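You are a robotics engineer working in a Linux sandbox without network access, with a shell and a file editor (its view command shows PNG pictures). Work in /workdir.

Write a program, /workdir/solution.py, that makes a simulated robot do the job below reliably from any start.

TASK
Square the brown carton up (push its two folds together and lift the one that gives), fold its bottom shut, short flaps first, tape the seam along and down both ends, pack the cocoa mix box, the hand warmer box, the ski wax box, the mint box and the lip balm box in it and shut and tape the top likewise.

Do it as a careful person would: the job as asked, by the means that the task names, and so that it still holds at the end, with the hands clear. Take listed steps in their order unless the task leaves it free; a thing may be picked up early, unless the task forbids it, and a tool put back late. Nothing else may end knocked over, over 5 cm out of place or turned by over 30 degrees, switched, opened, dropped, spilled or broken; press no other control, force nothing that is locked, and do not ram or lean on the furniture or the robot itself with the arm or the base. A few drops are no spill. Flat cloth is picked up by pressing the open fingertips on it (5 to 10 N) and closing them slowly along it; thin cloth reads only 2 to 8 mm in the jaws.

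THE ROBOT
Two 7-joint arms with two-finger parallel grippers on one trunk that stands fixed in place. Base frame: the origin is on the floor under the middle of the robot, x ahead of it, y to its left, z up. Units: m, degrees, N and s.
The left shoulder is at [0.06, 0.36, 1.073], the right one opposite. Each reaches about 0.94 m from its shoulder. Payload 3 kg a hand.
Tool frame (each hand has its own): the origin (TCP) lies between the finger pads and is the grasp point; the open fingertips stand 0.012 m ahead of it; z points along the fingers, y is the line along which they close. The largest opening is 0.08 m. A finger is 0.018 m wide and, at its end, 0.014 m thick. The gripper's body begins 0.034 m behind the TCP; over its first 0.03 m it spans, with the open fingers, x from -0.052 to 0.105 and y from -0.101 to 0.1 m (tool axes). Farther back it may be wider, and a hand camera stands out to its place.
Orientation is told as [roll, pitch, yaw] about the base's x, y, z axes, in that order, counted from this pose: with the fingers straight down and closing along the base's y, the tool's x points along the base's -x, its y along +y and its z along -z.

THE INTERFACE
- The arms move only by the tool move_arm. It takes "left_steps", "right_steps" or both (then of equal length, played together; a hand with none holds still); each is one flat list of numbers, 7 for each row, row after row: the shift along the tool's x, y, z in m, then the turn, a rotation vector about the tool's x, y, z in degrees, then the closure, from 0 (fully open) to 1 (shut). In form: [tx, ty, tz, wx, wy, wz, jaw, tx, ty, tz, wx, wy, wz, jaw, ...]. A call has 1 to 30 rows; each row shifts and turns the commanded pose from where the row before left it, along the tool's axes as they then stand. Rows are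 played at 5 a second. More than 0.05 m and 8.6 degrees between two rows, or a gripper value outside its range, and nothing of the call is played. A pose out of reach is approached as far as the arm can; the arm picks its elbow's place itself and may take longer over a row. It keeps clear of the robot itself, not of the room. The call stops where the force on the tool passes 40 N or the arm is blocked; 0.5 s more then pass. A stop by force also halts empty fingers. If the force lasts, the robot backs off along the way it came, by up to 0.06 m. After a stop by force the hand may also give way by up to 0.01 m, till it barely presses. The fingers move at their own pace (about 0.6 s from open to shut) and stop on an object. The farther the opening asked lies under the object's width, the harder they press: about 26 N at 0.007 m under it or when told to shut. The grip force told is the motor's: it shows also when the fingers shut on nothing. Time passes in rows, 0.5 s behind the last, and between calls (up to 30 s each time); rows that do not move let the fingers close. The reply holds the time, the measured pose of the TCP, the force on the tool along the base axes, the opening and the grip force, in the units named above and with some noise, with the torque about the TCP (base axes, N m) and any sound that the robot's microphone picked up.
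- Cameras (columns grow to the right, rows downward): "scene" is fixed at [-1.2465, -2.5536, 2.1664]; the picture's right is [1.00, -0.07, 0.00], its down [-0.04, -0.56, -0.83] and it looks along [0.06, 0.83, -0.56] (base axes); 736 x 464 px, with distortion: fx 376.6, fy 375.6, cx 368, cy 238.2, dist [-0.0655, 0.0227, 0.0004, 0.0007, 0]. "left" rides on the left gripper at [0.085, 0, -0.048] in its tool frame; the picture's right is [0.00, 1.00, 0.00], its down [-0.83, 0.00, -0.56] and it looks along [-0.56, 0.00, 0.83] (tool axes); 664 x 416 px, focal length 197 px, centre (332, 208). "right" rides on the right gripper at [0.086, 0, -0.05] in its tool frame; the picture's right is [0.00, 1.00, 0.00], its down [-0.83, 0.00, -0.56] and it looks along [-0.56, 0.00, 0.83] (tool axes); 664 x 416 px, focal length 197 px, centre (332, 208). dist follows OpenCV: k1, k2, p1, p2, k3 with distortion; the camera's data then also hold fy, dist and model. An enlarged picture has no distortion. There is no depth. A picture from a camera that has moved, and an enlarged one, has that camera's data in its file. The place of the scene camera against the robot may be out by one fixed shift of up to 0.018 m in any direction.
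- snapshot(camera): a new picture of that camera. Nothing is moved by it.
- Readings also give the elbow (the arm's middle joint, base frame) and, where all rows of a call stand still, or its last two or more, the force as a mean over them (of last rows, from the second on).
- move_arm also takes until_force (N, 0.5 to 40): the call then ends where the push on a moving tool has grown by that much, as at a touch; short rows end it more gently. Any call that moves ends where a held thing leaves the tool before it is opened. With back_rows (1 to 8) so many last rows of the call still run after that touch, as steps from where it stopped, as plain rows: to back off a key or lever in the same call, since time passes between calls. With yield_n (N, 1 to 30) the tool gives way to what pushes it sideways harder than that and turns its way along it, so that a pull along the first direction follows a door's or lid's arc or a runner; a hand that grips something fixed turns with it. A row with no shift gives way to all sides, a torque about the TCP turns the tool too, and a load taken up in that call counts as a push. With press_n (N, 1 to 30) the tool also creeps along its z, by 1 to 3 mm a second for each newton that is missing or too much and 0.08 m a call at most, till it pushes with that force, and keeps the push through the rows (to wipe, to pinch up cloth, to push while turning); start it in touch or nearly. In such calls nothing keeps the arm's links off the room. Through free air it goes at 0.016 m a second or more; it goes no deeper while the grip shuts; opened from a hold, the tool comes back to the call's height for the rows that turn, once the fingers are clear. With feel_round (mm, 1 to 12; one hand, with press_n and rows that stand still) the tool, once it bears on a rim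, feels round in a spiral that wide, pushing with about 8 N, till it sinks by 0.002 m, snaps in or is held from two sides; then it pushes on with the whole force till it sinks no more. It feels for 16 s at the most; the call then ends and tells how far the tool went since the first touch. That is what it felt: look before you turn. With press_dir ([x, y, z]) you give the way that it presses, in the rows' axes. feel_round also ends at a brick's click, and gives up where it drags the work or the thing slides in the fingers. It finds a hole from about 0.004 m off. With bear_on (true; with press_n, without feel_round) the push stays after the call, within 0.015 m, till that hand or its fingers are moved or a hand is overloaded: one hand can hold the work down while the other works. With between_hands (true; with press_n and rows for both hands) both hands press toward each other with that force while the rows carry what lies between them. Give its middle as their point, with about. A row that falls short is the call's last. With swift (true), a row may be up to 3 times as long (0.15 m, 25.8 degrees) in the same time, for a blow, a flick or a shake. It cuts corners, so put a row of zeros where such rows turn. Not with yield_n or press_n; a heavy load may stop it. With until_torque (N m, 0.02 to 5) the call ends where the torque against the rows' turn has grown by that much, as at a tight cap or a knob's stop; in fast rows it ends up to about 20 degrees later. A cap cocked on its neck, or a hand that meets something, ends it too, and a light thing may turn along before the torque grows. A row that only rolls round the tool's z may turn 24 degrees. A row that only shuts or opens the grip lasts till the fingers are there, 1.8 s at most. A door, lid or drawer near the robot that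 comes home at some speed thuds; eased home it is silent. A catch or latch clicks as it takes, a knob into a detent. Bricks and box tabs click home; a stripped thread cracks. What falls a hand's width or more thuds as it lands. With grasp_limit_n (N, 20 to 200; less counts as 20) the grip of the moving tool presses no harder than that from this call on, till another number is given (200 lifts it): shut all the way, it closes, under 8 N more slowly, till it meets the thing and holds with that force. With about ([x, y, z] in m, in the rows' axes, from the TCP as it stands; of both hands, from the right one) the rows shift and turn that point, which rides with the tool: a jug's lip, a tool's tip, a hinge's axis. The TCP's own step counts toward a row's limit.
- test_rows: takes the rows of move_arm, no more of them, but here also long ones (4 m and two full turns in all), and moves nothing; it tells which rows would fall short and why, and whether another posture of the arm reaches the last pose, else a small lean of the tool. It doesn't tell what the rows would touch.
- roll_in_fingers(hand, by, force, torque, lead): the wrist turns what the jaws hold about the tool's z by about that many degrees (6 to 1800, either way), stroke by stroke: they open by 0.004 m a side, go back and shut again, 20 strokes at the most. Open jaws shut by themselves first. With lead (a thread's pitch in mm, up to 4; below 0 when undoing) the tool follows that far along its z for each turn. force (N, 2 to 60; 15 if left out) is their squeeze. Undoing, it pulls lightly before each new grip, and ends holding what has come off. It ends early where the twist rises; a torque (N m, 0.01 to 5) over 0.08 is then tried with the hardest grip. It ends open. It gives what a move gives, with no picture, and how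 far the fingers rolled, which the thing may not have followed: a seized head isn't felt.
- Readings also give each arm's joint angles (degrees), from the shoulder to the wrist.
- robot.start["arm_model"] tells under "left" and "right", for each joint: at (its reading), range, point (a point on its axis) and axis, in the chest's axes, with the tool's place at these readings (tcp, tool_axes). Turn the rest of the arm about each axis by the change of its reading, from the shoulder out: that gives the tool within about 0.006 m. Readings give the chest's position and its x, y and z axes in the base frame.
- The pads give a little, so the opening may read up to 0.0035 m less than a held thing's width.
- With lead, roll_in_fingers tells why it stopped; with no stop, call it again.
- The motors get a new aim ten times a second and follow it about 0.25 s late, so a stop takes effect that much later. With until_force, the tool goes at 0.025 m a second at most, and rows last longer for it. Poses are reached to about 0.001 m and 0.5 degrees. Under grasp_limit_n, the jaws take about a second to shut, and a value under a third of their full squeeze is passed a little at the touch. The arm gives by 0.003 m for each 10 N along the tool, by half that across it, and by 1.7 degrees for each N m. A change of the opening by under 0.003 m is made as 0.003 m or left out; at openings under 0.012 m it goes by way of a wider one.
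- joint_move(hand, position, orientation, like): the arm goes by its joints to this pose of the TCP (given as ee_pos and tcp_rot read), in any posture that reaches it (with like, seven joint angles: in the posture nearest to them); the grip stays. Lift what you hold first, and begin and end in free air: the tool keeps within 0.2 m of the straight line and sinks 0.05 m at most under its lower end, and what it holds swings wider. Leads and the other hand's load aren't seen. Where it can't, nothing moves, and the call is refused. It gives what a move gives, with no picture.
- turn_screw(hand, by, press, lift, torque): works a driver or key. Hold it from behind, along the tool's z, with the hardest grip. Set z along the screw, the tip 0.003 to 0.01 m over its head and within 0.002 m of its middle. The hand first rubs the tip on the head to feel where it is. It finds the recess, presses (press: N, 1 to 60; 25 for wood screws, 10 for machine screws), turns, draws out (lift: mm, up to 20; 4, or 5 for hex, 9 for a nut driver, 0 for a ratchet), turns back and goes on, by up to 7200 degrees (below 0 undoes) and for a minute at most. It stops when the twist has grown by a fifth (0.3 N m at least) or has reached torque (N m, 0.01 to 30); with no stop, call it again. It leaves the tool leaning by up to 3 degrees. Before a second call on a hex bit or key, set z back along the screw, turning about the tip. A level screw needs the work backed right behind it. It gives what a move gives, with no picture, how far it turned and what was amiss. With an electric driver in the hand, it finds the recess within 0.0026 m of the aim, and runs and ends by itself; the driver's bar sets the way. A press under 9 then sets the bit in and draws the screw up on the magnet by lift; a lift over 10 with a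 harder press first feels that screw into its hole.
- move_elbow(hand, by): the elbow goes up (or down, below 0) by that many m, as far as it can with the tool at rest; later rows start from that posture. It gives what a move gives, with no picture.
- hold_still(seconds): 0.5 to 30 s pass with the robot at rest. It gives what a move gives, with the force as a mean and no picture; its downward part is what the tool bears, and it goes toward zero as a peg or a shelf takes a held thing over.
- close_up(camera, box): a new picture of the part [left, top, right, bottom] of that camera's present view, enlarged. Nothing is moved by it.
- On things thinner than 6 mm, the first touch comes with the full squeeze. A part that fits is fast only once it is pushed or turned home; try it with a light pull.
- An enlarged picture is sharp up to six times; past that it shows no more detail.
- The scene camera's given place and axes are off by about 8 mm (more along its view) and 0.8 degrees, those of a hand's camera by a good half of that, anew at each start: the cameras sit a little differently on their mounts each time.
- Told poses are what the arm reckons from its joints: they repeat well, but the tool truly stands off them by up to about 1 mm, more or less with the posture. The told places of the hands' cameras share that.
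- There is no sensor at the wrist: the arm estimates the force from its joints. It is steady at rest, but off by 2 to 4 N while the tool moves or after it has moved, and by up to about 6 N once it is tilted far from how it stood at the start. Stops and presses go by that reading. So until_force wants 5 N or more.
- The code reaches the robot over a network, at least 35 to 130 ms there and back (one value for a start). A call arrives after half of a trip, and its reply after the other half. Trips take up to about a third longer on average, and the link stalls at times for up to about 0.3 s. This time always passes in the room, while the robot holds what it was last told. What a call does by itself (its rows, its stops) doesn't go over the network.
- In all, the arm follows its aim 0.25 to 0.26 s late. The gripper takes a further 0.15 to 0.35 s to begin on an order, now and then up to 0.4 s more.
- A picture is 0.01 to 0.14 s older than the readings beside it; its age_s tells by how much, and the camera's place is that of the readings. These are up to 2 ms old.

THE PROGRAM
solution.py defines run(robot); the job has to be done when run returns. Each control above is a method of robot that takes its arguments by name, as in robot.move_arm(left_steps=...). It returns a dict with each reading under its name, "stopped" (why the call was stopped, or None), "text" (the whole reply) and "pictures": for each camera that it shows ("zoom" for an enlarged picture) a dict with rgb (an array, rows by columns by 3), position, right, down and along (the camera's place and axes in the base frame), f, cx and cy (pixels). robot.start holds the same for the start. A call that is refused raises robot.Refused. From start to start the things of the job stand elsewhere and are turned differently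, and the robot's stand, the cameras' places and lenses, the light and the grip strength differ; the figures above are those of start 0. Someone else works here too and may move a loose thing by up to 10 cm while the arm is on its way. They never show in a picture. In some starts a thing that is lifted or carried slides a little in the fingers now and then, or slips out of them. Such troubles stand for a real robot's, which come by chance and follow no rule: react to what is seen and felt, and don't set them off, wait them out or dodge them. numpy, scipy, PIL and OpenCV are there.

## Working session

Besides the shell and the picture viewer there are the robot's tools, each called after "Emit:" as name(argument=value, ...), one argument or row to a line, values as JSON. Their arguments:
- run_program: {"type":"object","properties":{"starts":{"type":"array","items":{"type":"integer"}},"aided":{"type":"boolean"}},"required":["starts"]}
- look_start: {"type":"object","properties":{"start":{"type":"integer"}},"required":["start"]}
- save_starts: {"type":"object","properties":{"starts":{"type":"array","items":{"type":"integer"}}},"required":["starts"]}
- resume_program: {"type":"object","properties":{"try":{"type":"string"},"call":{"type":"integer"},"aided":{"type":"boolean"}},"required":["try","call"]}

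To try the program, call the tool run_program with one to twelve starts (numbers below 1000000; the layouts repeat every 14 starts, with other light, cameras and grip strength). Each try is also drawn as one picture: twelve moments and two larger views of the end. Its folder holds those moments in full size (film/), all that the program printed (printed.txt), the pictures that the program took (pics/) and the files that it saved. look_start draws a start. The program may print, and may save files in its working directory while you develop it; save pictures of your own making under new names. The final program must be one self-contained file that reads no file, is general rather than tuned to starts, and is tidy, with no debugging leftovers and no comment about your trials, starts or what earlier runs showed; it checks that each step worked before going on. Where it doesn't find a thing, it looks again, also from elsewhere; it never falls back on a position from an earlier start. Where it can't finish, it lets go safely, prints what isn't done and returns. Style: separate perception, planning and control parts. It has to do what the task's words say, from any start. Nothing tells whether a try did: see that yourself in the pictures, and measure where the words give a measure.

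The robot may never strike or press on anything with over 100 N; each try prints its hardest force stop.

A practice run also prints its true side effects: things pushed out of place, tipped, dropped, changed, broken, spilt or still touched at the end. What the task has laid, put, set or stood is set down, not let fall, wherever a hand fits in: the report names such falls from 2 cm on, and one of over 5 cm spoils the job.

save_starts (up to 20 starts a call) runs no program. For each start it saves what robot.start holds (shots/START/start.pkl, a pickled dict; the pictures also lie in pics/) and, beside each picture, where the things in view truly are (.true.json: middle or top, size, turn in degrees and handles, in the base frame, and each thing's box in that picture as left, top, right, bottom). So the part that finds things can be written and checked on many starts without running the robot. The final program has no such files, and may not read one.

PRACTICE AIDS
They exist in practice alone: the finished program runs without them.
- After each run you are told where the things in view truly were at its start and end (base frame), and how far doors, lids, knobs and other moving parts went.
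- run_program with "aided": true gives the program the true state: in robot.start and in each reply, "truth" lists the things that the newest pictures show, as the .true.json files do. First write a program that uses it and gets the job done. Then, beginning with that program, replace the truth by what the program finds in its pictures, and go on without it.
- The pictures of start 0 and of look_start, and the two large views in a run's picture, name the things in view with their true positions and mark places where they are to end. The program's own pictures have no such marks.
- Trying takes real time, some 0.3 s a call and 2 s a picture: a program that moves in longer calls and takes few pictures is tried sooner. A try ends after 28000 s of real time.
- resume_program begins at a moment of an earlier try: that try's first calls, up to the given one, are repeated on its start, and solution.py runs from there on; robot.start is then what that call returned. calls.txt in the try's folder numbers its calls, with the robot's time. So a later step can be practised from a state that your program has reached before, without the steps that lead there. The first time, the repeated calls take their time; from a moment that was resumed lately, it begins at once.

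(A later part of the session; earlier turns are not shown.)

```bash
cd /workdir; cat src/6_job.py
```

```text
# ======================================================================================
# The job
# ======================================================================================

TRIES = 5


class Job:
    """The steps of the work. Each looks first, acts, and checks what came of it."""

    def __init__(self, robot):
        self.arms = Arms(robot)
        self.eyes = Eyes(robot, self.arms)
        self.scene = None
        self.surveyed = False
        self.held = None  # a hand, and the thing that it holds with its pose in the tool frame
        self.held_gap = None
        self.gun_home = None  # where the tape gun was taken from, until it is back
        self.strip_laid = False  # by the sound of it, until the tape has been looked at

    def steps(self):
        def shutting(end):
            return [(f"fold the short {end} flaps", self.fold_short),
                    (f"fold the long {end} flaps", self.fold_long),
                    (f"tape the {end}", self.tape),
                    (f"put the tape gun back from the {end}", self.return_gun)]

        return [("find the things", self.survey),
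                ("make room for the carton", self.make_room),
                ("square the carton up", self.square),
                ("stand the carton bottom up", lambda: self.turn_over("standing")),
                ("spread the long bottom flaps", self.spread),
                *shutting("bottom"),
                ("tip the carton on its end", lambda: self.turn_over("lying")),
                ("stand the carton upright", lambda: self.turn_over("standing")),
                ("make room for packing", self.make_room),
                ("spread the long top flaps", self.spread),
                *[(f"pack the {name}", lambda name=name: self.pack(name)) for name in GOODS],
                *shutting("top")]

    # ---- Getting about ----

    def travel(self, goals, step=0.036):
        for hand in goals:
            self.arms.resync(hand)
        load = self.held[1] if self.held and self.held[0] in goals else None
        twists = {hand: self.arms.twist(hand) for hand in goals}
        self.arms.move(transit(self.scene, self.arms.aim, twists, goals, load), step, 8)

    def park(self, *hands):
        goals = {hand: parked(hand, self.scene.table) for hand in hands}
        if any(self.arms.aim[hand].apart(goal)[0] > 0.01 for hand, goal in goals.items()):
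            self.travel(goals)

    def unwind(self):
        holding = self.held[0] if self.held else None
        for hand in SIDE:
            if hand != holding and self.arms.is_wound_up(hand):
                self.park(hand)
                self.arms.unwind(hand)

    def approach(self, plan, update):
        """Brings hands to the start of a plan, and looks from there. Plans anew for as long
        as that shows the work to lie elsewhere. Gives the rest of the paths."""
        def starts_near(aims):
            return all(np.less(aims[hand].apart(path[0]), (0.015, 8)).all()
                       for hand, path in paths.items())

        paths, viewpoints = plan(), []
        for _ in range(5):
            self.travel({hand: path[0] for hand, path in paths.items()})
            if any(map(starts_near, viewpoints)):  # plans that are as good as each other take turns
                return part(paths, 1)
            viewpoints.append(dict(self.arms.aim))
            update(self.eyes.look(*paths))
            paths = plan()
            if starts_near(self.arms.aim):
                self.arms.move(part(paths, 0, 1))
                return part(paths, 1)
        raise Trouble("the work does not stay where it is seen")

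    def approach_carton(self, plan):
        """The plan is for the carton as seen last. If it is not there, it is looked for."""
        is_sure = False

        def update(views):
            nonlocal is_sure
            if self.held:
                self.see_held(views)
            if not (is_sure or is_there(self.past_held(views), self.scene)):
                before = self.scene.carton
                is_sure = is_same_place(self.see_carton(), before)

        return self.approach(lambda: plan(self.scene.carton), update)

    # ---- Holding ----

    def take_hold(self, hand, thing, width, force):
        """Shuts the jaws on a thing, checks their gap, and lifts it."""
        self.held, self.held_gap = (hand, thing), width
        self.arms.grip(hand, 0.0, grasp_limit_n=force)
        if not self.is_holding():
            self.let_go(min(width + 2 * PICK_PLAY, FULL_GAP), 0.06)
            raise Trouble(f"the {thing.name} is not in the fingers")
        self.arms.move({hand: [self.arms.aim[hand] + 0.05 * Z]}, 0.012)

    def is_holding(self):
        self.arms.wait(0.5)
        return -0.006 < self.arms.pose(self.held[0]).gap - self.held_gap < 0.009

    def let_go(self, gap, rise):
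        hand = self.held[0]
        self.arms.grip(hand, gap)
        self.held = None
        self.arms.move({hand: [self.arms.aim[hand] + rise * Z]}, 0.015)

    # ---- Looking ----

    def survey(self):
        """Finds the things, the table's height and the true places of the hands' cameras."""
        arms = self.arms
        height = max(SHOULDER[2], *(arms.pose(hand).p[2] for hand in SIDE))
        arms.move({hand: [arms.aim[hand] + (height - arms.aim[hand].p[2]) * Z,
                          Pose((0.6, WORK_PLACE[1] + 0.24 * side, SHOULDER[2]), tool(), FULL_GAP)]
                   for hand, side in SIDE.items()}, 0.036, 8)
        self.scene, self.eyes.mounts = Scene(USUAL_TABLE), {hand: Pose() for hand in SIDE}
        views = self.eyes.look(*SIDE)
        carton = self.search("carton", lambda views: find_flat_carton(views, USUAL_TABLE), views)
        self.scene = Scene(carton.pose.p[2], carton)
        for yaw in (-25, 50, 120):
            above = {hand: Pose((0, 0.16 * side, 0.26), tool(-side * yaw, 10), FULL_GAP)
                     for hand, side in SIDE.items()}
            self.travel({hand: carton.pose @ pose for hand, pose in above.items()})
            views += self.eyes.look(*SIDE)
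        self.scene, self.eyes.mounts = calibrated(views, self.scene)
        self.see_gun(views)
        for name in GOODS:
            self.see_box(name, views)
        self.scene, self.eyes.mounts = calibrated(views, self.scene, self.feel_table())
        with suppress(Trouble):  # the job can be done without it
            self.scene.leaflet = self.search(
                Leaflet.name, lambda views: find_leaflet(views, self.scene.table), views)
        self.surveyed = True

    def feel_table(self):
        """The table's height, by a light touch at a free spot near the carton."""
        scene = self.scene
        spots = [Pose((x, y, scene.table + TIP), tool(), 0.0)
                 for x in np.arange(0.58, 0.8, 0.04) for y in np.arange(-0.44, 0.37, 0.04)]
        blocks = scene.blocks()
        spot = max(spots, key=lambda pose: clearance(hand_points(pose), blocks))
        hand = hand_for(spot.p)
        self.travel({hand: spot + 0.05 * Z})
        self.arms.move({hand: [spot + 0.015 * Z]})
        if not self.arms.move({hand: [spot + -0.02 * Z]}, 0.0012, until_force=6):
            raise Trouble("the table is not felt where it is seen")
        table = self.arms.pose(hand).p[2] - TIP - 0.0005
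        self.arms.move({hand: [spot + 0.05 * Z]}, 0.02)
        return table

    def search(self, name, find, views=()):
        """What a finder makes of these views, or else of views from ever other places."""
        found = find(views) if views else None
        views = []
        for goals in lookouts(self.scene):
            if found:
                break
            if self.held:
                goals[self.held[0]] = goals[self.held[0]].with_gap(None)
            self.travel(goals)
            views += self.past_held(self.eyes.look(*SIDE))
            found = find(views)
        if not found:
            raise Trouble(f"the {name} is not seen")
        return found

    def expect(self, carton):
        """What the carton is about to become. Until it is seen again, it may also be as it was."""
        self.scene.instead.append(self.scene.carton)
        self.scene.carton = carton

    def see_carton(self, bends=()):
        scene = self.scene
        scene.carton = self.search("carton", lambda views: find_carton(views, scene, bends))
        scene.instead = []
        return scene.carton

    def see_box(self, name, views):
        scene = self.scene
        scene.loose[name] = self.search(name, lambda views: find_box(views, name, scene), views)
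        inside = Box(name, scene.carton.pose.inverse() @ scene.loose[name].pose)
        if scene.carton.is_open() and is_inside(inside):
            scene.packed[name] = inside
            del scene.loose[name]

    def see_gun(self, views):
        self.scene.gun = self.search("tape gun", lambda views: find_gun(views, self.scene), views)

    def see_all(self, bends=()):
        self.see_carton(bends)
        self.park(*SIDE)
        views = self.eyes.look(*SIDE)
        self.see_gun(views)
        for name in list(self.scene.loose):
            with suppress(Trouble):  # it may lie under the gun, and is looked for again in its turn
                self.see_box(name, views)

    def past_held(self, views):
        """New views, knowing that a held thing hides part of them."""
        if self.held is None:
            return views
        hand, thing = self.held
        blocks = [block.placed(self.arms.pose(hand)) for block in thing.blocks()]
        return [view.behind(blocks) for view in views]

    def see_held(self, views):
        """Measures how the held thing sits in the fingers."""
        hand, thing = self.held
        pose = self.arms.pose(hand)
        seen = find_held(views, replace(thing, pose=pose @ thing.pose), pose)
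        if seen is None:
            raise Trouble(f"the {thing.name} is not seen in the hand")
        self.held = hand, replace(seen, pose=pose.inverse() @ seen.pose)

    # ---- Boxes on the table ----

    def make_room(self):
        """Moves the boxes that are in the way, or could not be grasped later, to better places."""
        scene = self.scene
        for _ in range(12):
            room, home = needed_room(scene), self.gun_home and Gun(self.gun_home)
            futures = {name: packing_scene(scene, name, home or scene.gun) for name in GOODS}

            def is_clear(box, margin=0.012):
                return clearance(room, box.blocks()) > margin

            def is_good(box, margin=0.012):
                return (is_clear(box, margin)
                        and not (home and clearance(skin(box), home.blocks()) < margin - 0.01)
                        and grasp_to_pack(futures[box.name], box, usual_grips()[box.name], margin))

            boxes = sorted(scene.loose.values(), key=lambda box: -box.pose.p[0])
            in_the_way = [box.name for box in boxes if not is_clear(box, 0.005)]
            awkward = [box.name for box in boxes if not is_good(box, 0.005)]
            if not (any(self.shift(name, is_good) for name in awkward)
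                    or any(self.shift(name, is_clear) for name in in_the_way)):
                break
        if in_the_way:
            raise Trouble(f"the {in_the_way[0]} is in the way")

    def shift(self, name, is_good):
        """Brings a box one move nearer to lying flat at a good place, if there is a way."""
        scene, box = self.scene, self.scene.loose[name]

        def can_grasp(box):
            return any(any_grasps(scene, box))

        if toppling(scene, box):
            hand, way = self.approach_box(name, lambda box: toppling(scene, box), itemgetter(0))
            self.push_over(hand, way)
            self.see_box(name, self.eyes.look(hand))
        elif grasp_to_move(scene, box, is_good):
            self.take_box(name, lambda box: grasp_to_move(scene, box, is_good))
            self.lay_box_down(is_good)
        elif not can_grasp(box) and dragging(scene, box, can_grasp):
            hand, (start, end) = self.approach_box(
                name, lambda box: dragging(scene, box, can_grasp), itemgetter(0))
            self.drag(hand, start, end, force=8)
            scene.loose[name] = Box(name, scene.loose[name].pose + (end.p - start.p))
            self.see_box(name, self.eyes.look(hand))
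        else:
            return False
        return True

    def approach_box(self, name, plan, first_pose):
        """Brings the nearer hand over a box. Gives that hand, and the plan for the box."""
        plans = []

        def paths():
            box = self.scene.loose[name]
            plans.append((hand_for(box.pose.p), plan(box)))
            hand, result = plans[-1]
            if result is None:
                raise Trouble(f"the {name} cannot be handled where it lies")
            self.park(*(other for other in SIDE if other != hand))
            return {hand: [first_pose(result) + 0.07 * Z]}

        self.approach(paths, lambda views: self.see_box(name, views))
        return plans[-1]

    def push_over(self, hand, way):
        self.arms.move({hand: way[:1]}, 0.01)
        self.arms.move({hand: way[1:]}, 0.005)
        self.arms.move({hand: [way[-1] + 0.1 * Z]}, 0.02)

    def drag(self, hand, start, end, force):
        arms = self.arms
        if not arms.move({hand: [start + 0.008 * Z]}, 0.01, until_force=8):
            arms.move({hand: [start + -0.003 * Z]}, 0.0012, until_force=6)
        down = dict(press_n=force, press_dir=(-Z @ start.R).tolist())
        arms.move({hand: [arms.aim[hand]] * 6}, **down)
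        is_borne = arms.aim[hand].p[2] > start.p[2] - 0.01
        if is_borne:
            arms.move({hand: [arms.aim[hand]] * 4 + [arms.aim[hand] @ start.inverse() @ end]},
                      0.007, 2, **down)
        arms.move({hand: [arms.aim[hand] + 0.09 * Z]}, 0.015)
        if not is_borne:
            raise Trouble("nothing is felt under the fingers")

    def take_box(self, name, plan):
        arms = self.arms
        hand, (grasp, held) = self.approach_box(name, plan, itemgetter(0))
        arms.move({hand: [grasp]}, 0.01)
        self.scene.loose[name] = Box(name, grasp @ held.pose)
        self.take_hold(hand, held, np.abs(held.pose.R[1]) @ held.size, force=20)

    def lay_box_down(self, is_good):
        hand, box = self.held
        old = self.scene.loose[box.name].pose

        def plan():
            release = (laying_down(self.scene, hand, self.held[1], old, is_good)
                       or laying_down(self.scene, hand, self.held[1], old, lambda box: True))
            if release is None:
                raise Trouble(f"there is no room for the {box.name}")
            return release

        self.travel({hand: plan().with_gap(0.0) + 0.04 * Z})
        self.see_held(self.eyes.look(hand))
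        release = plan()
        if np.greater(release.apart(self.arms.aim[hand]), (0.05, 25)).any():
            self.travel({hand: release.with_gap(0.0) + 0.04 * Z})
        self.arms.move({hand: [release.with_gap(0.0) + up * Z for up in (0.04, 0.001)]}, 0.007)
        self.scene.loose[box.name] = Box(box.name, release @ self.held[1].pose)
        self.let_go(release.gap, 0.08)
        self.see_box(box.name, self.eyes.look(hand))

    # ---- The carton ----

    def bring_in_reach(self):
        for _ in range(3):
            self.make_room()
            moved = place_to_square(self.scene.carton)
            if moved is self.scene.carton:
                return
            self.park(*SIDE)
            (hand, way), = self.approach_carton(lambda carton: sliding(self.scene, moved)).items()
            self.expect(moved)
            self.drag(hand, *way, force=10)
            self.see_all()
        raise Trouble("the carton does not come within reach")

    def square(self):
        arms = self.arms
        if self.scene.carton.stance == "flat":
            self.bring_in_reach()
            beside = self.approach_carton(lambda carton: part(squaring(carton)[0][0], 0, 2))
            arms.move(beside, 0.012)
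            (together, over, back, leave), squared = squaring(self.scene.carton)
            self.expect(replace(self.scene.carton, skew=70))
            self.expect(squared)
            arms.move(part(together, 2), 0.002)
            arms.move(over, 0.012, 8)
            arms.wait(10)  # card keeps more of a fold that is held for a while
            arms.move(back, 0.012, 8)
            arms.move(leave, 0.012)
        if self.see_carton().stance != "lying" or abs(self.scene.carton.skew) > 25:
            raise Trouble("the carton has not stayed square")

    def carry(self, plan):
        self.make_room()
        self.approach_carton(lambda carton: plan(carton)[0][0][0])
        stages, result = plan(self.scene.carton)
        self.expect(result)
        for paths, step in stages[1:]:
            self.arms.move(paths, step)
        self.see_carton()

    def turn_over(self, stance):
        if self.scene.carton.stance != stance:
            self.carry(turning_over)
        if self.scene.carton.stance != stance:
            raise Trouble("the carton has not turned over")

    def centre(self):
        """Only at the work place are both ends of the carton within reach."""
        for _ in range(2):
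            off = self.scene.carton.pose.apart(work_pose(self.scene.table))
            if np.greater(off, (0.011, 2.5)).any():
                self.carry(centring)

    def spread(self):
        self.centre()
        paths = self.approach_carton(spreading)
        self.expect(self.scene.carton.bent(LONG_FLAPS, SPREAD))
        self.arms.move(part(paths, 0, -1))
        self.arms.wait(10)
        self.arms.move(part(paths, -1), 0.02)
        if self.see_carton(LONG_FLAPS).flaps[LONG_FLAPS].max() > -45:
            raise Trouble("the long flaps have not stayed spread")

    def fold_short(self):
        paths = self.approach_carton(folding_short)
        self.expect(self.scene.carton.bent(SHORT_FLAPS, 60))
        self.arms.move(part(paths, 0, 1), 0.012)
        self.arms.move(part(paths, 1, -1), 0.006)
        self.arms.wait(12)
        self.arms.move(part(paths, -1), 0.02)
        if self.see_carton(SHORT_FLAPS).flaps[SHORT_FLAPS].min() < 50:
            raise Trouble("the short flaps have not stayed folded")

    def fold_long(self):
        """The short flaps are held down until the first long flap lies on them."""
        arms = self.arms
        self.park("left")
        hold = self.approach_carton(holding_short)
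        arms.move(part(hold, 0, 1))
        carton, folds = self.scene.carton, {}
        for hand, number in zip(SIDE, LONG_FLAPS):
            folds.update(folding_long(carton, hand))
            self.travel({hand: folds[hand][0]})
            arms.move({hand: folds[hand][1:-1]})
            self.expect(self.scene.carton.bent([number, *SHORT_FLAPS], (42, 87, 87)))
            if hand == "left":
                arms.move(part(hold, 1), 0.02)
        arms.wait(10)
        arms.move(part(folds, -1), 0.015)
        if self.see_carton(LONG_FLAPS).flaps[LONG_FLAPS].min() < 28:
            raise Trouble("the long flaps have not stayed folded")

    # ---- Taping ----

    def tape(self):
        if not self.strip_laid:
            self.lay_strip()
        scene, carton = self.scene, self.scene.carton
        for aside in (0, 0.12):
            self.travel({"left": carton_viewpoints(carton)["left"] + -aside * Y})
            views = self.eyes.look("left")
            scene.carton = find_carton(views, replace(scene, instead=[])) or carton
            if is_taped(views[0], scene.carton):
                scene.instead, self.strip_laid = [], False
                return
        self.strip_laid = False
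        raise Trouble("the tape is not seen on the seam")

    def lay_strip(self):
        """The left hand holds the flaps shut while the right one draws the gun over them.
        Tape rips as it is laid, and snaps where it ends."""
        arms, scene = self.arms, self.scene
        self.ready_gun()
        self.centre()
        self.park("right")
        arms.move(self.approach_carton(holding_seam), 0.006)
        self.expect(scene.carton.bent(LONG_FLAPS + SHORT_FLAPS, 90))
        self.travel({"right": carton_viewpoints(scene.carton)["right"] + -0.06 * Y})
        carton = scene.carton = find_carton(self.eyes.look(*SIDE), scene) or scene.carton
        self.take_gun()
        arms.move(part(holding_seam(carton), -1), 0.004)
        self.travel({"right": self.gun_hand(GUN_READY)})
        far, seam, near = [arms.sounds_of(stroke)
                           for stroke in (self.tape_far_wall, self.tape_seam, self.tape_near_wall)]
        self.strip_laid = (all("rip" in sounds for sounds in (far, seam, near))
                           and "snap" not in far[-1:] + seam + near[:1])
        self.guide(from_near_wall(), 0.025)
        arms.move(part(holding_beside_seam(carton), 5), 0.015)
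        if not self.strip_laid:
            raise Trouble("the tape was not heard to go on in one piece")

    def gun_hand(self, key):
        return gun_at(self.scene.carton, *key) @ self.held[1].pose.inverse()

    def guide(self, keys, step):
        self.arms.move({"right": [self.gun_hand(key) for key in keys]}, step, 6)

    def press_roller(self, direction, force, most, sound="rip"):
        """Feels forward until the tape is heard. Gives how far it went."""
        return self.arms.press("right", self.scene.carton.pose.R @ direction, force, most, sound)

    def tape_far_wall(self):
        keys = to_far_wall()
        self.guide(keys[:1], 0.03)
        self.see_held(self.eyes.look("left"))  # the handle blinds the right hand's camera
        self.guide(keys, 0.012)
        along = keys[-1][0] - self.press_roller(-X, 5.5, 0.026) - 0.002
        for dab in (0, 0.005, 0.006):
            self.guide(up_far_wall(along, dab), 0.013)
            if self.arms.heard.count("rip") > 1:
                return
            self.guide([(along + 0.008, height, FAR_SLOPE) for height in (-0.01, -TAPE_DOWN)], 0.01)
        self.guide(keys[::-1], 0.012)
        raise Trouble("the tape does not go on the far wall")

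    def tape_seam(self):
        """Halfway along, the left hand gets out of the gun's way."""
        beside, keys = holding_beside_seam(self.scene.carton), over_far_edge()
        self.guide(keys, 0.005)
        far_half, near_half = along_seam(keys[-1][1] - self.press_roller(-Z, 8, 0.016) - 0.0005)
        self.guide(far_half, 0.006)
        self.arms.move(part(beside, 0, 1), 0.01)
        self.arms.move(part(beside, 1, 4), 0.03, 8)
        self.arms.move(part(beside, 4, 5), 0.005)
        self.guide(near_half, 0.007)

    def tape_near_wall(self):
        along, height, slope = along_seam(0)[1][-1]
        along += self.press_roller(X, 7, 0.016) + 0.0015
        self.guide([(along, height, slope), (along + 0.0015, -TAPE_DOWN, slope)], 0.005)
        self.guide([(along, -TAPE_DOWN, CUTTING_SLOPE)], 0.012)
        if "snap" not in self.arms.heard:
            self.press_roller(X, 5, 0.02, "snap")

    def ready_gun(self):
        """A gun that has fallen is brought to lie so that it can be taken."""
        scene = self.scene
        for _ in range(7):
            if can_take(scene, scene.gun):
                if self.gun_home:  # boxes may have been shoved into its place
                    self.make_room()
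                return
            self.gun_home = self.gun_home or scene.gun.pose
            self.park("left")
            hand = hand_for(scene.gun.bulk().pose.p)
            if toppling(scene, scene.gun):
                self.push_over(hand, self.approach_gun(hand, toppling))
            elif hoisting(scene, scene.gun):
                self.swing_gun_over(*self.approach_gun("right", hoisting))
            else:
                start, end = self.approach_gun(hand, fetching)
                self.drag(hand, start, end, force=14)
                scene.gun = Gun(scene.gun.pose + (end.p - start.p))
            self.see_all()
        raise Trouble("the tape gun does not lie so that it can be taken")

    def approach_gun(self, hand, plan):
        """Brings a hand over the first pose of the plan for the gun, and gives that plan."""
        def paths():
            poses = plan(self.scene, self.scene.gun)
            if poses is None:
                raise Trouble("the tape gun cannot be handled where it lies")
            return {hand: [poses[0] + 0.08 * Z]}

        self.approach(paths, self.see_gun)
        return plan(self.scene, self.scene.gun)

    def swing_gun_over(self, pinch, hanging):
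        arms, scene = self.arms, self.scene
        way = unhoisting(scene, self.gun_home, np.sign(pinch.R[:, 1] @ scene.gun.pose.R[:, 1]))
        arms.move({"right": [pinch]}, 0.01)
        arms.grip("right", 0.0, grasp_limit_n=20)
        try:
            if abs(arms.pose("right").gap - HANDLE.size[1]) > 0.006:
                raise Trouble("the tape gun is not in the fingers")
            arms.move({"right": [hanging]}, 0.015)
            self.travel({"right": way[0]}, step=0.015)
            arms.move({"right": way}, 0.012)
        finally:
            arms.grip("right", pinch.gap)
        arms.move({"right": [arms.aim["right"] + 0.08 * Z]}, 0.015)

    def take_gun(self):
        arms = self.arms
        paths = self.approach(lambda: taking_gun(self.scene.gun), self.see_gun)
        arms.move(part(paths, 0, 2), 0.012)
        arms.move(part(paths, 2, 3), 0.002)
        arms.move(part(paths, 3), 0.001, until_force=10)
        arms.move({"right": [arms.aim["right"] + 0.0015 * Z]})
        self.gun_home = self.gun_home or self.scene.gun.pose
        sunk = arms.pose("right").p[2] - self.scene.gun.pose.p[2] - GUN_GRIP.p[2]
        self.take_hold("right", Gun((GUN_GRIP + sunk * Z).inverse()), HANDLE.size[1], force=200)

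    def return_gun(self):
        if self.gun_home is None:
            return
        arms = self.arms
        if self.held is None:
            self.ready_gun()
            self.take_gun()
        down = self.gun_home @ self.held[1].pose.inverse()
        self.travel({"right": down + 0.05 * Z})
        arms.move({"right": [down + 0.015 * Z]})
        if arms.move({"right": [down]}, 0.002, until_force=8):
            arms.move({"right": [arms.aim["right"] + 0.001 * Z]})
        self.scene.gun = Gun(self.gun_home)
        self.let_go(0.048, 0.08)
        self.see_gun(self.eyes.look("right"))
        if np.greater(self.scene.gun.pose.apart(self.gun_home), (0.025, 12)).any():
            raise Trouble("the tape gun does not lie where it belongs")
        self.gun_home = None

    # ---- Packing ----

    def pack(self, name):
        arms, scene = self.arms, self.scene
        if name in scene.packed:
            return
        slot, grips = slot_and_grips(scene.packed, name)
        for _ in range(4):
            if grasp_to_pack(scene, scene.loose[name], grips):
                break
            self.shift(name, lambda box: grasp_to_pack(scene, box, grips, 0.012))
        self.take_box(name, lambda box: grasp_to_pack(scene, box, grips))
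        hand, box = self.held

        def plan(carton):
            release = setting_down(scene.packed, slot, self.held[1])[0]
            if release is None:
                raise Trouble(f"the {name} cannot be lowered into the carton as it is held")
            release = carton.pose @ release.with_gap(0.0)
            return {hand: [release + 0.14 * Z, release + 0.03 * Z, release]}

        paths = self.approach_carton(plan)
        arms.move(part(paths, 0, 1), 0.012)
        arms.move(part(paths, 1), 0.004)
        scene.loose[name] = Box(name, scene.carton.pose @ slot + box.size[2] / 2 * Z)
        self.let_go(box.size[1] + RELEASE_PLAY, 0.13)
        self.see_box(name, self.eyes.look(hand))
        if name not in scene.packed:
            raise Trouble(f"the {name} does not lie well in the carton")

    # ---- After a trouble ----

    def draw_off(self):
        """Takes the hands off the work, and puts down what they hold."""
        arms, scene = self.arms, self.scene
        scene.missed = arms.missed
        if self.held and not self.is_holding():
            self.held = None
        for hand in ("right", "left"):  # tape that is still on the gun must not lift the carton
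            arms.resync(hand)
            for pose, step in zip(rising(hand, arms.aim[hand], scene.table), (0.005, 0.02)):
                with suppress(Trouble):
                    arms.move({hand: [pose]}, step)
            if arms.is_overstretched(hand):
                arms.unwind(hand)
        if self.held and isinstance(self.held[1], Gun):
            self.return_gun()
        elif self.held:
            self.lay_box_down(lambda box: True)

    def recover(self):
        self.draw_off()
        self.see_all(LONG_FLAPS + SHORT_FLAPS)

    def attempt(self, what, step):
        """Tells if a step was done, in at most a few tries."""
        for tries in range(TRIES):
            try:
                if self.surveyed:
                    if tries:
                        self.recover()
                    self.unwind()
                step()
                return True
            except Trouble as trouble:
                print(f"Trying to {what}: {trouble}.")
        return False

    def give_up(self):
        for _ in range(TRIES if self.scene else 0):
            with suppress(Trouble):
                self.draw_off()
                self.park(*SIDE)
                return


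def run(robot):
    job = Job(robot)
    steps = job.steps()
    for index, (what, step) in enumerate(steps):
        if not job.attempt(what, step):
            job.give_up()
            print("Not done: " + "; ".join(what for what, _ in steps[index:]) + ".")
            return
    job.attempt("take the hands away", lambda: job.park(*SIDE))
```

```bash
cd /workdir; cat src/2_shapes.py; cd dev; SC=1.2 python3 q.py 86_1046:238
```

```text
# ======================================================================================
# Shapes: the hand and the things of the job
# ======================================================================================

FULL_GAP = 0.08
TIP = 0.012  # the fingertips stand this far ahead of the TCP
FINGER_HALF = 0.009
PALM = [  # the hand's body, rear block, camera, its bracket and the wrist; with a point spacing
    (Block.spanning((-0.02, 0.02), (-0.102, 0.102), (-0.1, -0.034)), 0.011),
    (Block.spanning((-0.055, -0.02), (-0.016, 0.016), (-0.083, -0.047)), 0.012),
    (Block(Pose((0.0935, 0, -0.0688), turn(-25 * Y)), (0.028, 0.044, 0.025)), 0.012),
    (Block.spanning((0.02, 0.08), (-0.016, 0.016), (-0.09, -0.064)), 0.016),
    (Block.spanning((-0.05, 0.05), (-0.055, 0.055), (-0.26, -0.11)), 0.04)]

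CARD = 0.004
INNER_LENGTH, INNER_WIDTH = 0.2195, 0.1505
LONG_HINGE, SHORT_HINGE = 0.0505, 0.047  # from the carton's middle, along its tube
FLAP = 0.076
FLAT_SKEW = 88.0
LEFT, RIGHT, FAR, NEAR = range(4)  # the flaps of the upper end of a standing carton
LONG_FLAPS, SHORT_FLAPS = [LEFT, RIGHT], [FAR, NEAR]

GOODS = {  # in packing order
    "cocoa mix box": ("blue", (0.105, 0.052, 0.036)),
    "hand warmer box": ("orange", (0.100, 0.052, 0.036)),
    "ski wax box": ("yellow", (0.095, 0.045, 0.028)),
    "mint box": ("green", (0.080, 0.046, 0.024)),
    "lip balm box": ("red", (0.075, 0.040, 0.022)),
}

GUN_AXIS_HEIGHT = 0.029  # of the gun's middle plane when it lies on the table
ROLLER_RADIUS = 0.012
ROLL = [Block(level(-0.106, 0.0595, 0, yaw), (0.106, 0.0211, 0.048))  # bars that make up a disc
        for yaw in np.arange(0, 180, 22.5)]
ROLLER = [Block(level(yaw=yaw), (0.0235, 0.0097, 0.048)) for yaw in range(0, 180, 45)]
SIDE_PLATE = [Block(level(-0.125, 0.045, -0.028), (0.114, 0.066, 0.002)),
              Block(level(-0.089, 0.013, -0.028, -9), (0.184, 0.028, 0.002)),
              Block(level(-0.047, 0.033, -0.028, -40), (0.105, 0.03, 0.002))]
HANDLE = Block.spanning((-0.295, -0.163), (0.0215, 0.0435), (-0.015, 0.015))
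HANDLE_END = np.array([-0.275, 0.0325, 0])  # where the gun can swing clear of the palm
GUN_HEAD = Block.spanning((-0.165, 0.012), (-0.012, 0.113), (-0.029, 0.029))
GUN_STANCES = [  # on its side plate, as it should lie; overturned; three ways on its edge
    Pose(height * Z, turn(pitch * Y) @ turn(roll * X)) for height, pitch, roll in (
        (GUN_AXIS_HEIGHT, 0, 0), (0.037, -4, 180), (0.146, -21, -90), (0.012, -6.5, 90),
        (0.061, 25.5, -90))]

LEAFLET = Block.spanning((-0.005, 0.04), (-0.22, 0.22), (0, 0.28)).placed(Pose(R=turn(20 * Y)))


def finger_points(gap):
    """Points along the edges of both fingers, in the tool frame."""
    points = []
    for back in np.linspace(0, 0.046, 13):
        thickness = np.interp(back, [0.015, 0.032], [0.0145, 0.0265])
        half = FINGER_HALF + back / 30
        points += [(x * half, y * (gap / 2 + outer), TIP - back)
                   for x, y, outer in product((-1, 1), (-1, 1), (0, thickness))]
    return np.array(points)


@lru_cache(maxsize=None)
def palm_points():
    return np.vstack([block.surface(spacing) for block, spacing in PALM])


def hand_blocks(pose):
    tip, root = (0.01, (-0.001, 0.017), (-0.008, TIP + 0.001)), (0.012, (0, 0.03), (-0.04, -0.008))
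    fingers = [Block.spanning((-half, half), side * (pose.gap / 2 + np.array(across)), along)
               for side in (1, -1) for half, across, along in (tip, root)]
    return [block.placed(pose) for block in fingers + [block for block, _ in PALM]]


def hand_pose(reading, hand):
    angles = Rotation.from_euler("xyz", reading[hand + "_tcp_rot"], degrees=True)
    return Pose(reading[hand + "_ee_pos"], angles.as_matrix() @ DOWN,
                min(reading[hand + "_grip_width"], FULL_GAP))


def hand_points(pose):
    return pose @ np.vstack([finger_points(pose.gap), palm_points()])


@dataclass(frozen=True)
class Box:
    """One of the goods. Its pose is that of its middle, with x along its length."""
    name: str
    pose: Pose

    @property
    def size(self):
        return np.array(GOODS[self.name][1])

    def lies_flat(self):
        return abs(self.pose.R[2, 2]) > cos(8)

    def upright(self):
        """Its pose if it lay quite flat, with z up."""
        return level(*self.pose.p, self.pose.yaw)

    def blocks(self):
        return [Block(self.pose, self.size)]

    def bulk(self):
        """The level block on which fingers can bear."""
        return Block(self.upright(), self.size)

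    def parts(self):
        return [(GOODS[self.name][0], self.blocks()[0])]


@dataclass(frozen=True)
class Gun:
    """The tape gun. Its pose is that of its roller, with x pointing away from the handle."""
    pose: Pose
    name = "tape gun"

    def lies_flat(self):
        return abs(self.pose.R[2, 2]) > cos(20)

    def blocks(self):
        return [HANDLE.placed(self.pose), GUN_HEAD.placed(self.pose)]

    def bulk(self):
        return Block(Pose(self.pose @ ROLL[0].pose.p), (0.075, 0.075, 0.054))

    def parts(self):
        """The side plate has no colour to go by, but hides much unless it lies underneath."""
        parts = [("red", HANDLE), *(("tape", bar) for bar in ROLL + ROLLER),
                 *((None, bar) for bar in SIDE_PLATE if self.pose.R[2, 2] < 0.5)]
        return [(colour, block.placed(self.pose)) for colour, block in parts]


@dataclass(frozen=True)
class Leaflet:
    """The instructions that stand behind the work. Their pose is the middle of their foot."""
    pose: Pose
    name = "leaflet"

    def blocks(self):
        return [LEAFLET.placed(self.pose)]


@dataclass(frozen=True)
class Carton:
    """The carton. Its pose lies on the table under its middle, x pointing off the robot.

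    It is "flat", "lying" on a short wall with its tube along x, or "standing" with its long
    walls along x. Flaps are 0 in line with their wall and 90 when shut; the first four are
    those of the upper (or farther) end.
    """
    pose: Pose
    stance: str
    skew: float = 0.0
    flaps: np.ndarray = field(default_factory=lambda: np.zeros(8))
    name = "carton"

    @cached_property
    def _panels(self):
        """The long walls, the short walls and the flaps, about the middle."""
        leaning = turn(self.skew * X) @ Z
        long, short, tube = {"flat": (Y, leaning, X), "lying": (leaning, Y, X),
                             "standing": (X, turn(self.skew * Z) @ Y, Z)}[self.stance]
        pairs = ((long, INNER_LENGTH, short, INNER_WIDTH, LONG_HINGE),
                 (short, INNER_WIDTH, long, INNER_LENGTH, SHORT_HINGE))
        walls, flaps = [], [None] * 8
        for index, (pair, side) in enumerate(product(pairs, (1, -1))):
            run, length, other, spacing, hinge = pair
            out = side * unit(other - run * (other @ run))
            middle = side * other * spacing / 2 + out * CARD / 2
            walls.append(Block(Pose(middle, np.column_stack([run, out, tube])),
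                               (length, CARD, 2 * hinge)))
            for number, end in ((index, tube), (index + 4, -tube)):
                along = end * cos(self.flaps[number]) - out * sin(self.flaps[number])
                axes = np.column_stack([run, np.cross(along, run), along])
                flaps[number] = Block(Pose(middle + end * hinge + along * FLAP / 2, axes),
                                      (length - CARD, CARD, FLAP))
        return walls + flaps

    @cached_property
    def middle(self):
        return self.pose + Z * -min(panel.corners()[:, 2].min() for panel in self._panels)

    def blocks(self):
        return [panel.placed(self.middle) for panel in self._panels]

    def parts(self):
        return [("brown", block) for block in self.blocks()]

    def is_open(self):
        """Whether it stands on a shut end, ready to be packed."""
        return self.stance == "standing" and self.flaps[4:].min() > 45

    def bent(self, numbers, angles):
        flaps = self.flaps.copy()
        flaps[numbers] = angles
        return replace(self, flaps=flaps)


@dataclass
class Scene:
    """What is known of the table and of the things on it."""
    table: float
    carton: Carton = None
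    gun: Gun = None
    loose: dict = field(default_factory=dict)  # the boxes on the table, by name
    packed: dict = field(default_factory=dict)  # those in the carton, in its frame
    instead: list = field(default_factory=list)  # other shapes that the carton may be in
    missed: list = field(default_factory=list)  # hand poses that have proved out of reach
    leaflet: Leaflet = None

    def blocks(self, without=()):
        things = [self.carton, self.gun, self.leaflet, *self.loose.values(),
                  *(Box(name, self.carton.pose @ box.pose) for name, box in self.packed.items())]
        return [block for thing in things if thing and thing.name not in without
                for block in thing.blocks()]


86_1046:238 box now [693. -68. 757.] vs run 0.0,0.0,0.0 yaw0.0 vs true -5.8,10.0,-43.6 yaw85.2 ag 0.39 0.7s
```

View /workdir/v/a.png

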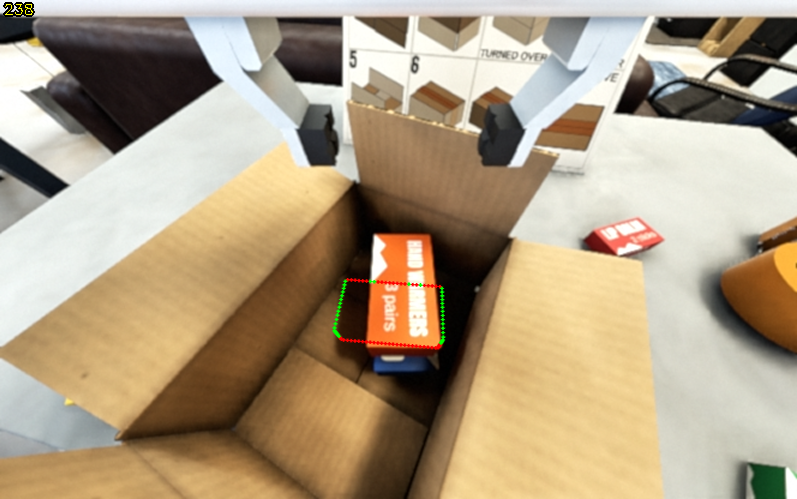

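```bash
cd /workdir; cat src/1_geometry.py | sed -n 95,160p; grep -n "def skin" -A8 src/4_planning.py; grep -n "def is_inside" -A8 src/4_planning.py; grep -n "def slot_and_grips" -A32 src/4_planning.py; cd dev; SC=1.1 python3 q.py 86_1046:254 86_1046:271 86_1046:329
```

```text
    def inverse(self):
        return Pose(-self.p @ self.R, self.R.T)

    def with_gap(self, gap):
        return Pose(self.p, self.R, gap)

    def toward(self, goal, share):
        return Pose(self.p + share * (goal.p - self.p),
                    self.R @ turn(share * turn_vector(self.R.T @ goal.R)),
                    self.gap if goal.gap is None else goal.gap)

    def apart(self, other):
        """The distance and the angle to another pose."""
        return np.linalg.norm(other.p - self.p), np.linalg.norm(turn_vector(self.R.T @ other.R))


def level(x=0.0, y=0.0, z=0.0, yaw=0.0):
    return Pose((x, y, z), turn(yaw * Z))


class Block:
    """A cuboid, given by the pose of its middle and its size."""

    def __init__(self, pose, size):
        self.pose, self.size = pose, np.array(size, float)

    @classmethod
    def spanning(cls, *ranges):
        return cls(Pose(np.mean(ranges, axis=1)), np.ptp(ranges, axis=1))

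    def placed(self, frame):
        return Block(frame @ self.pose, self.size)

    def corners(self):
        return self.pose @ (CUBE * self.size)

    def surface(self, spacing=0.008):
        axes = [np.linspace(-0.5, 0.5, int(np.ceil(s / spacing)) + 1) for s in self.size]
        grid = np.stack(np.meshgrid(*axes), axis=-1).reshape(-1, 3)
        return self.pose @ (grid[np.abs(grid).max(axis=1) > 0.499] * self.size)

    def distance(self, points):
        """From each point to the block; negative inside it."""
        beyond = np.abs((points - self.pose.p) @ self.pose.R) - self.size / 2
        return np.linalg.norm(np.maximum(beyond, 0), axis=1) + np.minimum(beyond.max(axis=1), 0)

    def hit(self, eye, rays):
        """How many of its own lengths each ray from an eye goes to meet the block, or inf."""
        start, way = (eye - self.pose.p) @ self.pose.R, self.pose.R.T @ rays.T + 1e-12
        middle, half = -start[:, None] / way, self.size[:, None] / 2 / np.abs(way)
        enter, leave = (middle - half).max(axis=0), (middle + half).min(axis=0)
        return np.where((0 < enter) & (enter < leave), enter, np.inf)


def skin(thing, spacing=0.012):
    return np.vstack([block.surface(spacing) for block in thing.blocks()])


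def clearance(points, blocks):
    return min((block.distance(points).min() for block in blocks), default=np.inf)


def first_hit(eye, rays, blocks):
    return np.min([block.hit(eye, rays) for block in blocks], axis=0)


503:def is_inside(box):
504-    low, high = np.sort(box.blocks()[0].corners(), axis=0)[[0, -1]]
505-    return (np.maximum(-low, high) < (SEAM_END + 0.004, INNER_WIDTH / 2 + 0.008, RIM + 0.004)).all()
506-
507-
508-# ---- Grasping a box ----
509-
510-def is_free(scene, hand, pose, blocks, margin):
511-    """Whether a hand can come straight down to a pose."""
476:def slot_and_grips(packed, name):
477-    """A slot for a box, and the hand's poses on it from which it can be set down there."""
478-    length, width, height = GOODS[name][1]
479-    choices = [(0, -lean) for lean in (0, -10, 10, -20)]
480-    choices += [(length / 2 - 0.016, -lean) for lean in (0, 10, 18, 25, 31, 37)]
481-    for slot in islice(slots(packed, name), 200):
482-        ranked = []
483-        for offset, pitch in choices:
484-            grip = Pose((offset, 0, height / 2 - GRASP_DEPTH), tool(pitch=pitch), width + PICK_PLAY)
485-            short = setting_down(packed, slot, Box(name, grip.inverse()))[1]
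486-            if short < 0.012:
487-                ranked.append((short + 5e-5 * abs(pitch) + 0.02 * offset, grip))
488-        if ranked:
489-            return slot, [grip for _, grip in sorted(ranked, key=lambda entry: entry[0])]
490-    raise Trouble(f"there is no place for the {name} in the carton")
491-
492-
493-@lru_cache(maxsize=None)
494-def usual_grips():
495-    """By name, the grips that the boxes need if all of them go where they usually do."""
496-    packed, grips = {}, {}
497-    for name, (_, size) in GOODS.items():
498-        slot, grips[name] = slot_and_grips(packed, name)
499-        packed[name] = Box(name, slot + size[2] / 2 * Z)
500-    return grips
501-
502-
503-def is_inside(box):
504-    low, high = np.sort(box.blocks()[0].corners(), axis=0)[[0, -1]]
505-    return (np.maximum(-low, high) < (SEAM_END + 0.004, INNER_WIDTH / 2 + 0.008, RIM + 0.004)).all()
506-
507-
508-# ---- Grasping a box ----
86_1046:254 box now [594. -64. 753.] vs run 0.0,0.0,0.0 yaw0.0 vs true -59.2,5.5,-77.6 yaw0.9 ag 0.36 0.7s
86_1046:271 box now [615. -45. 779.] vs run 0.0,0.0,0.0 yaw0.0 vs true 15.9,0.7,-7.6 yaw-4.0 ag 0.45 0.6s
86_1046:329 gun now [ 902. -542.  768.] vs run 0.0,0.0,0.0 yaw0.0 vs true 2.9,0.5,-0.6 yaw-0.3 ag 0.88 0.1s
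```

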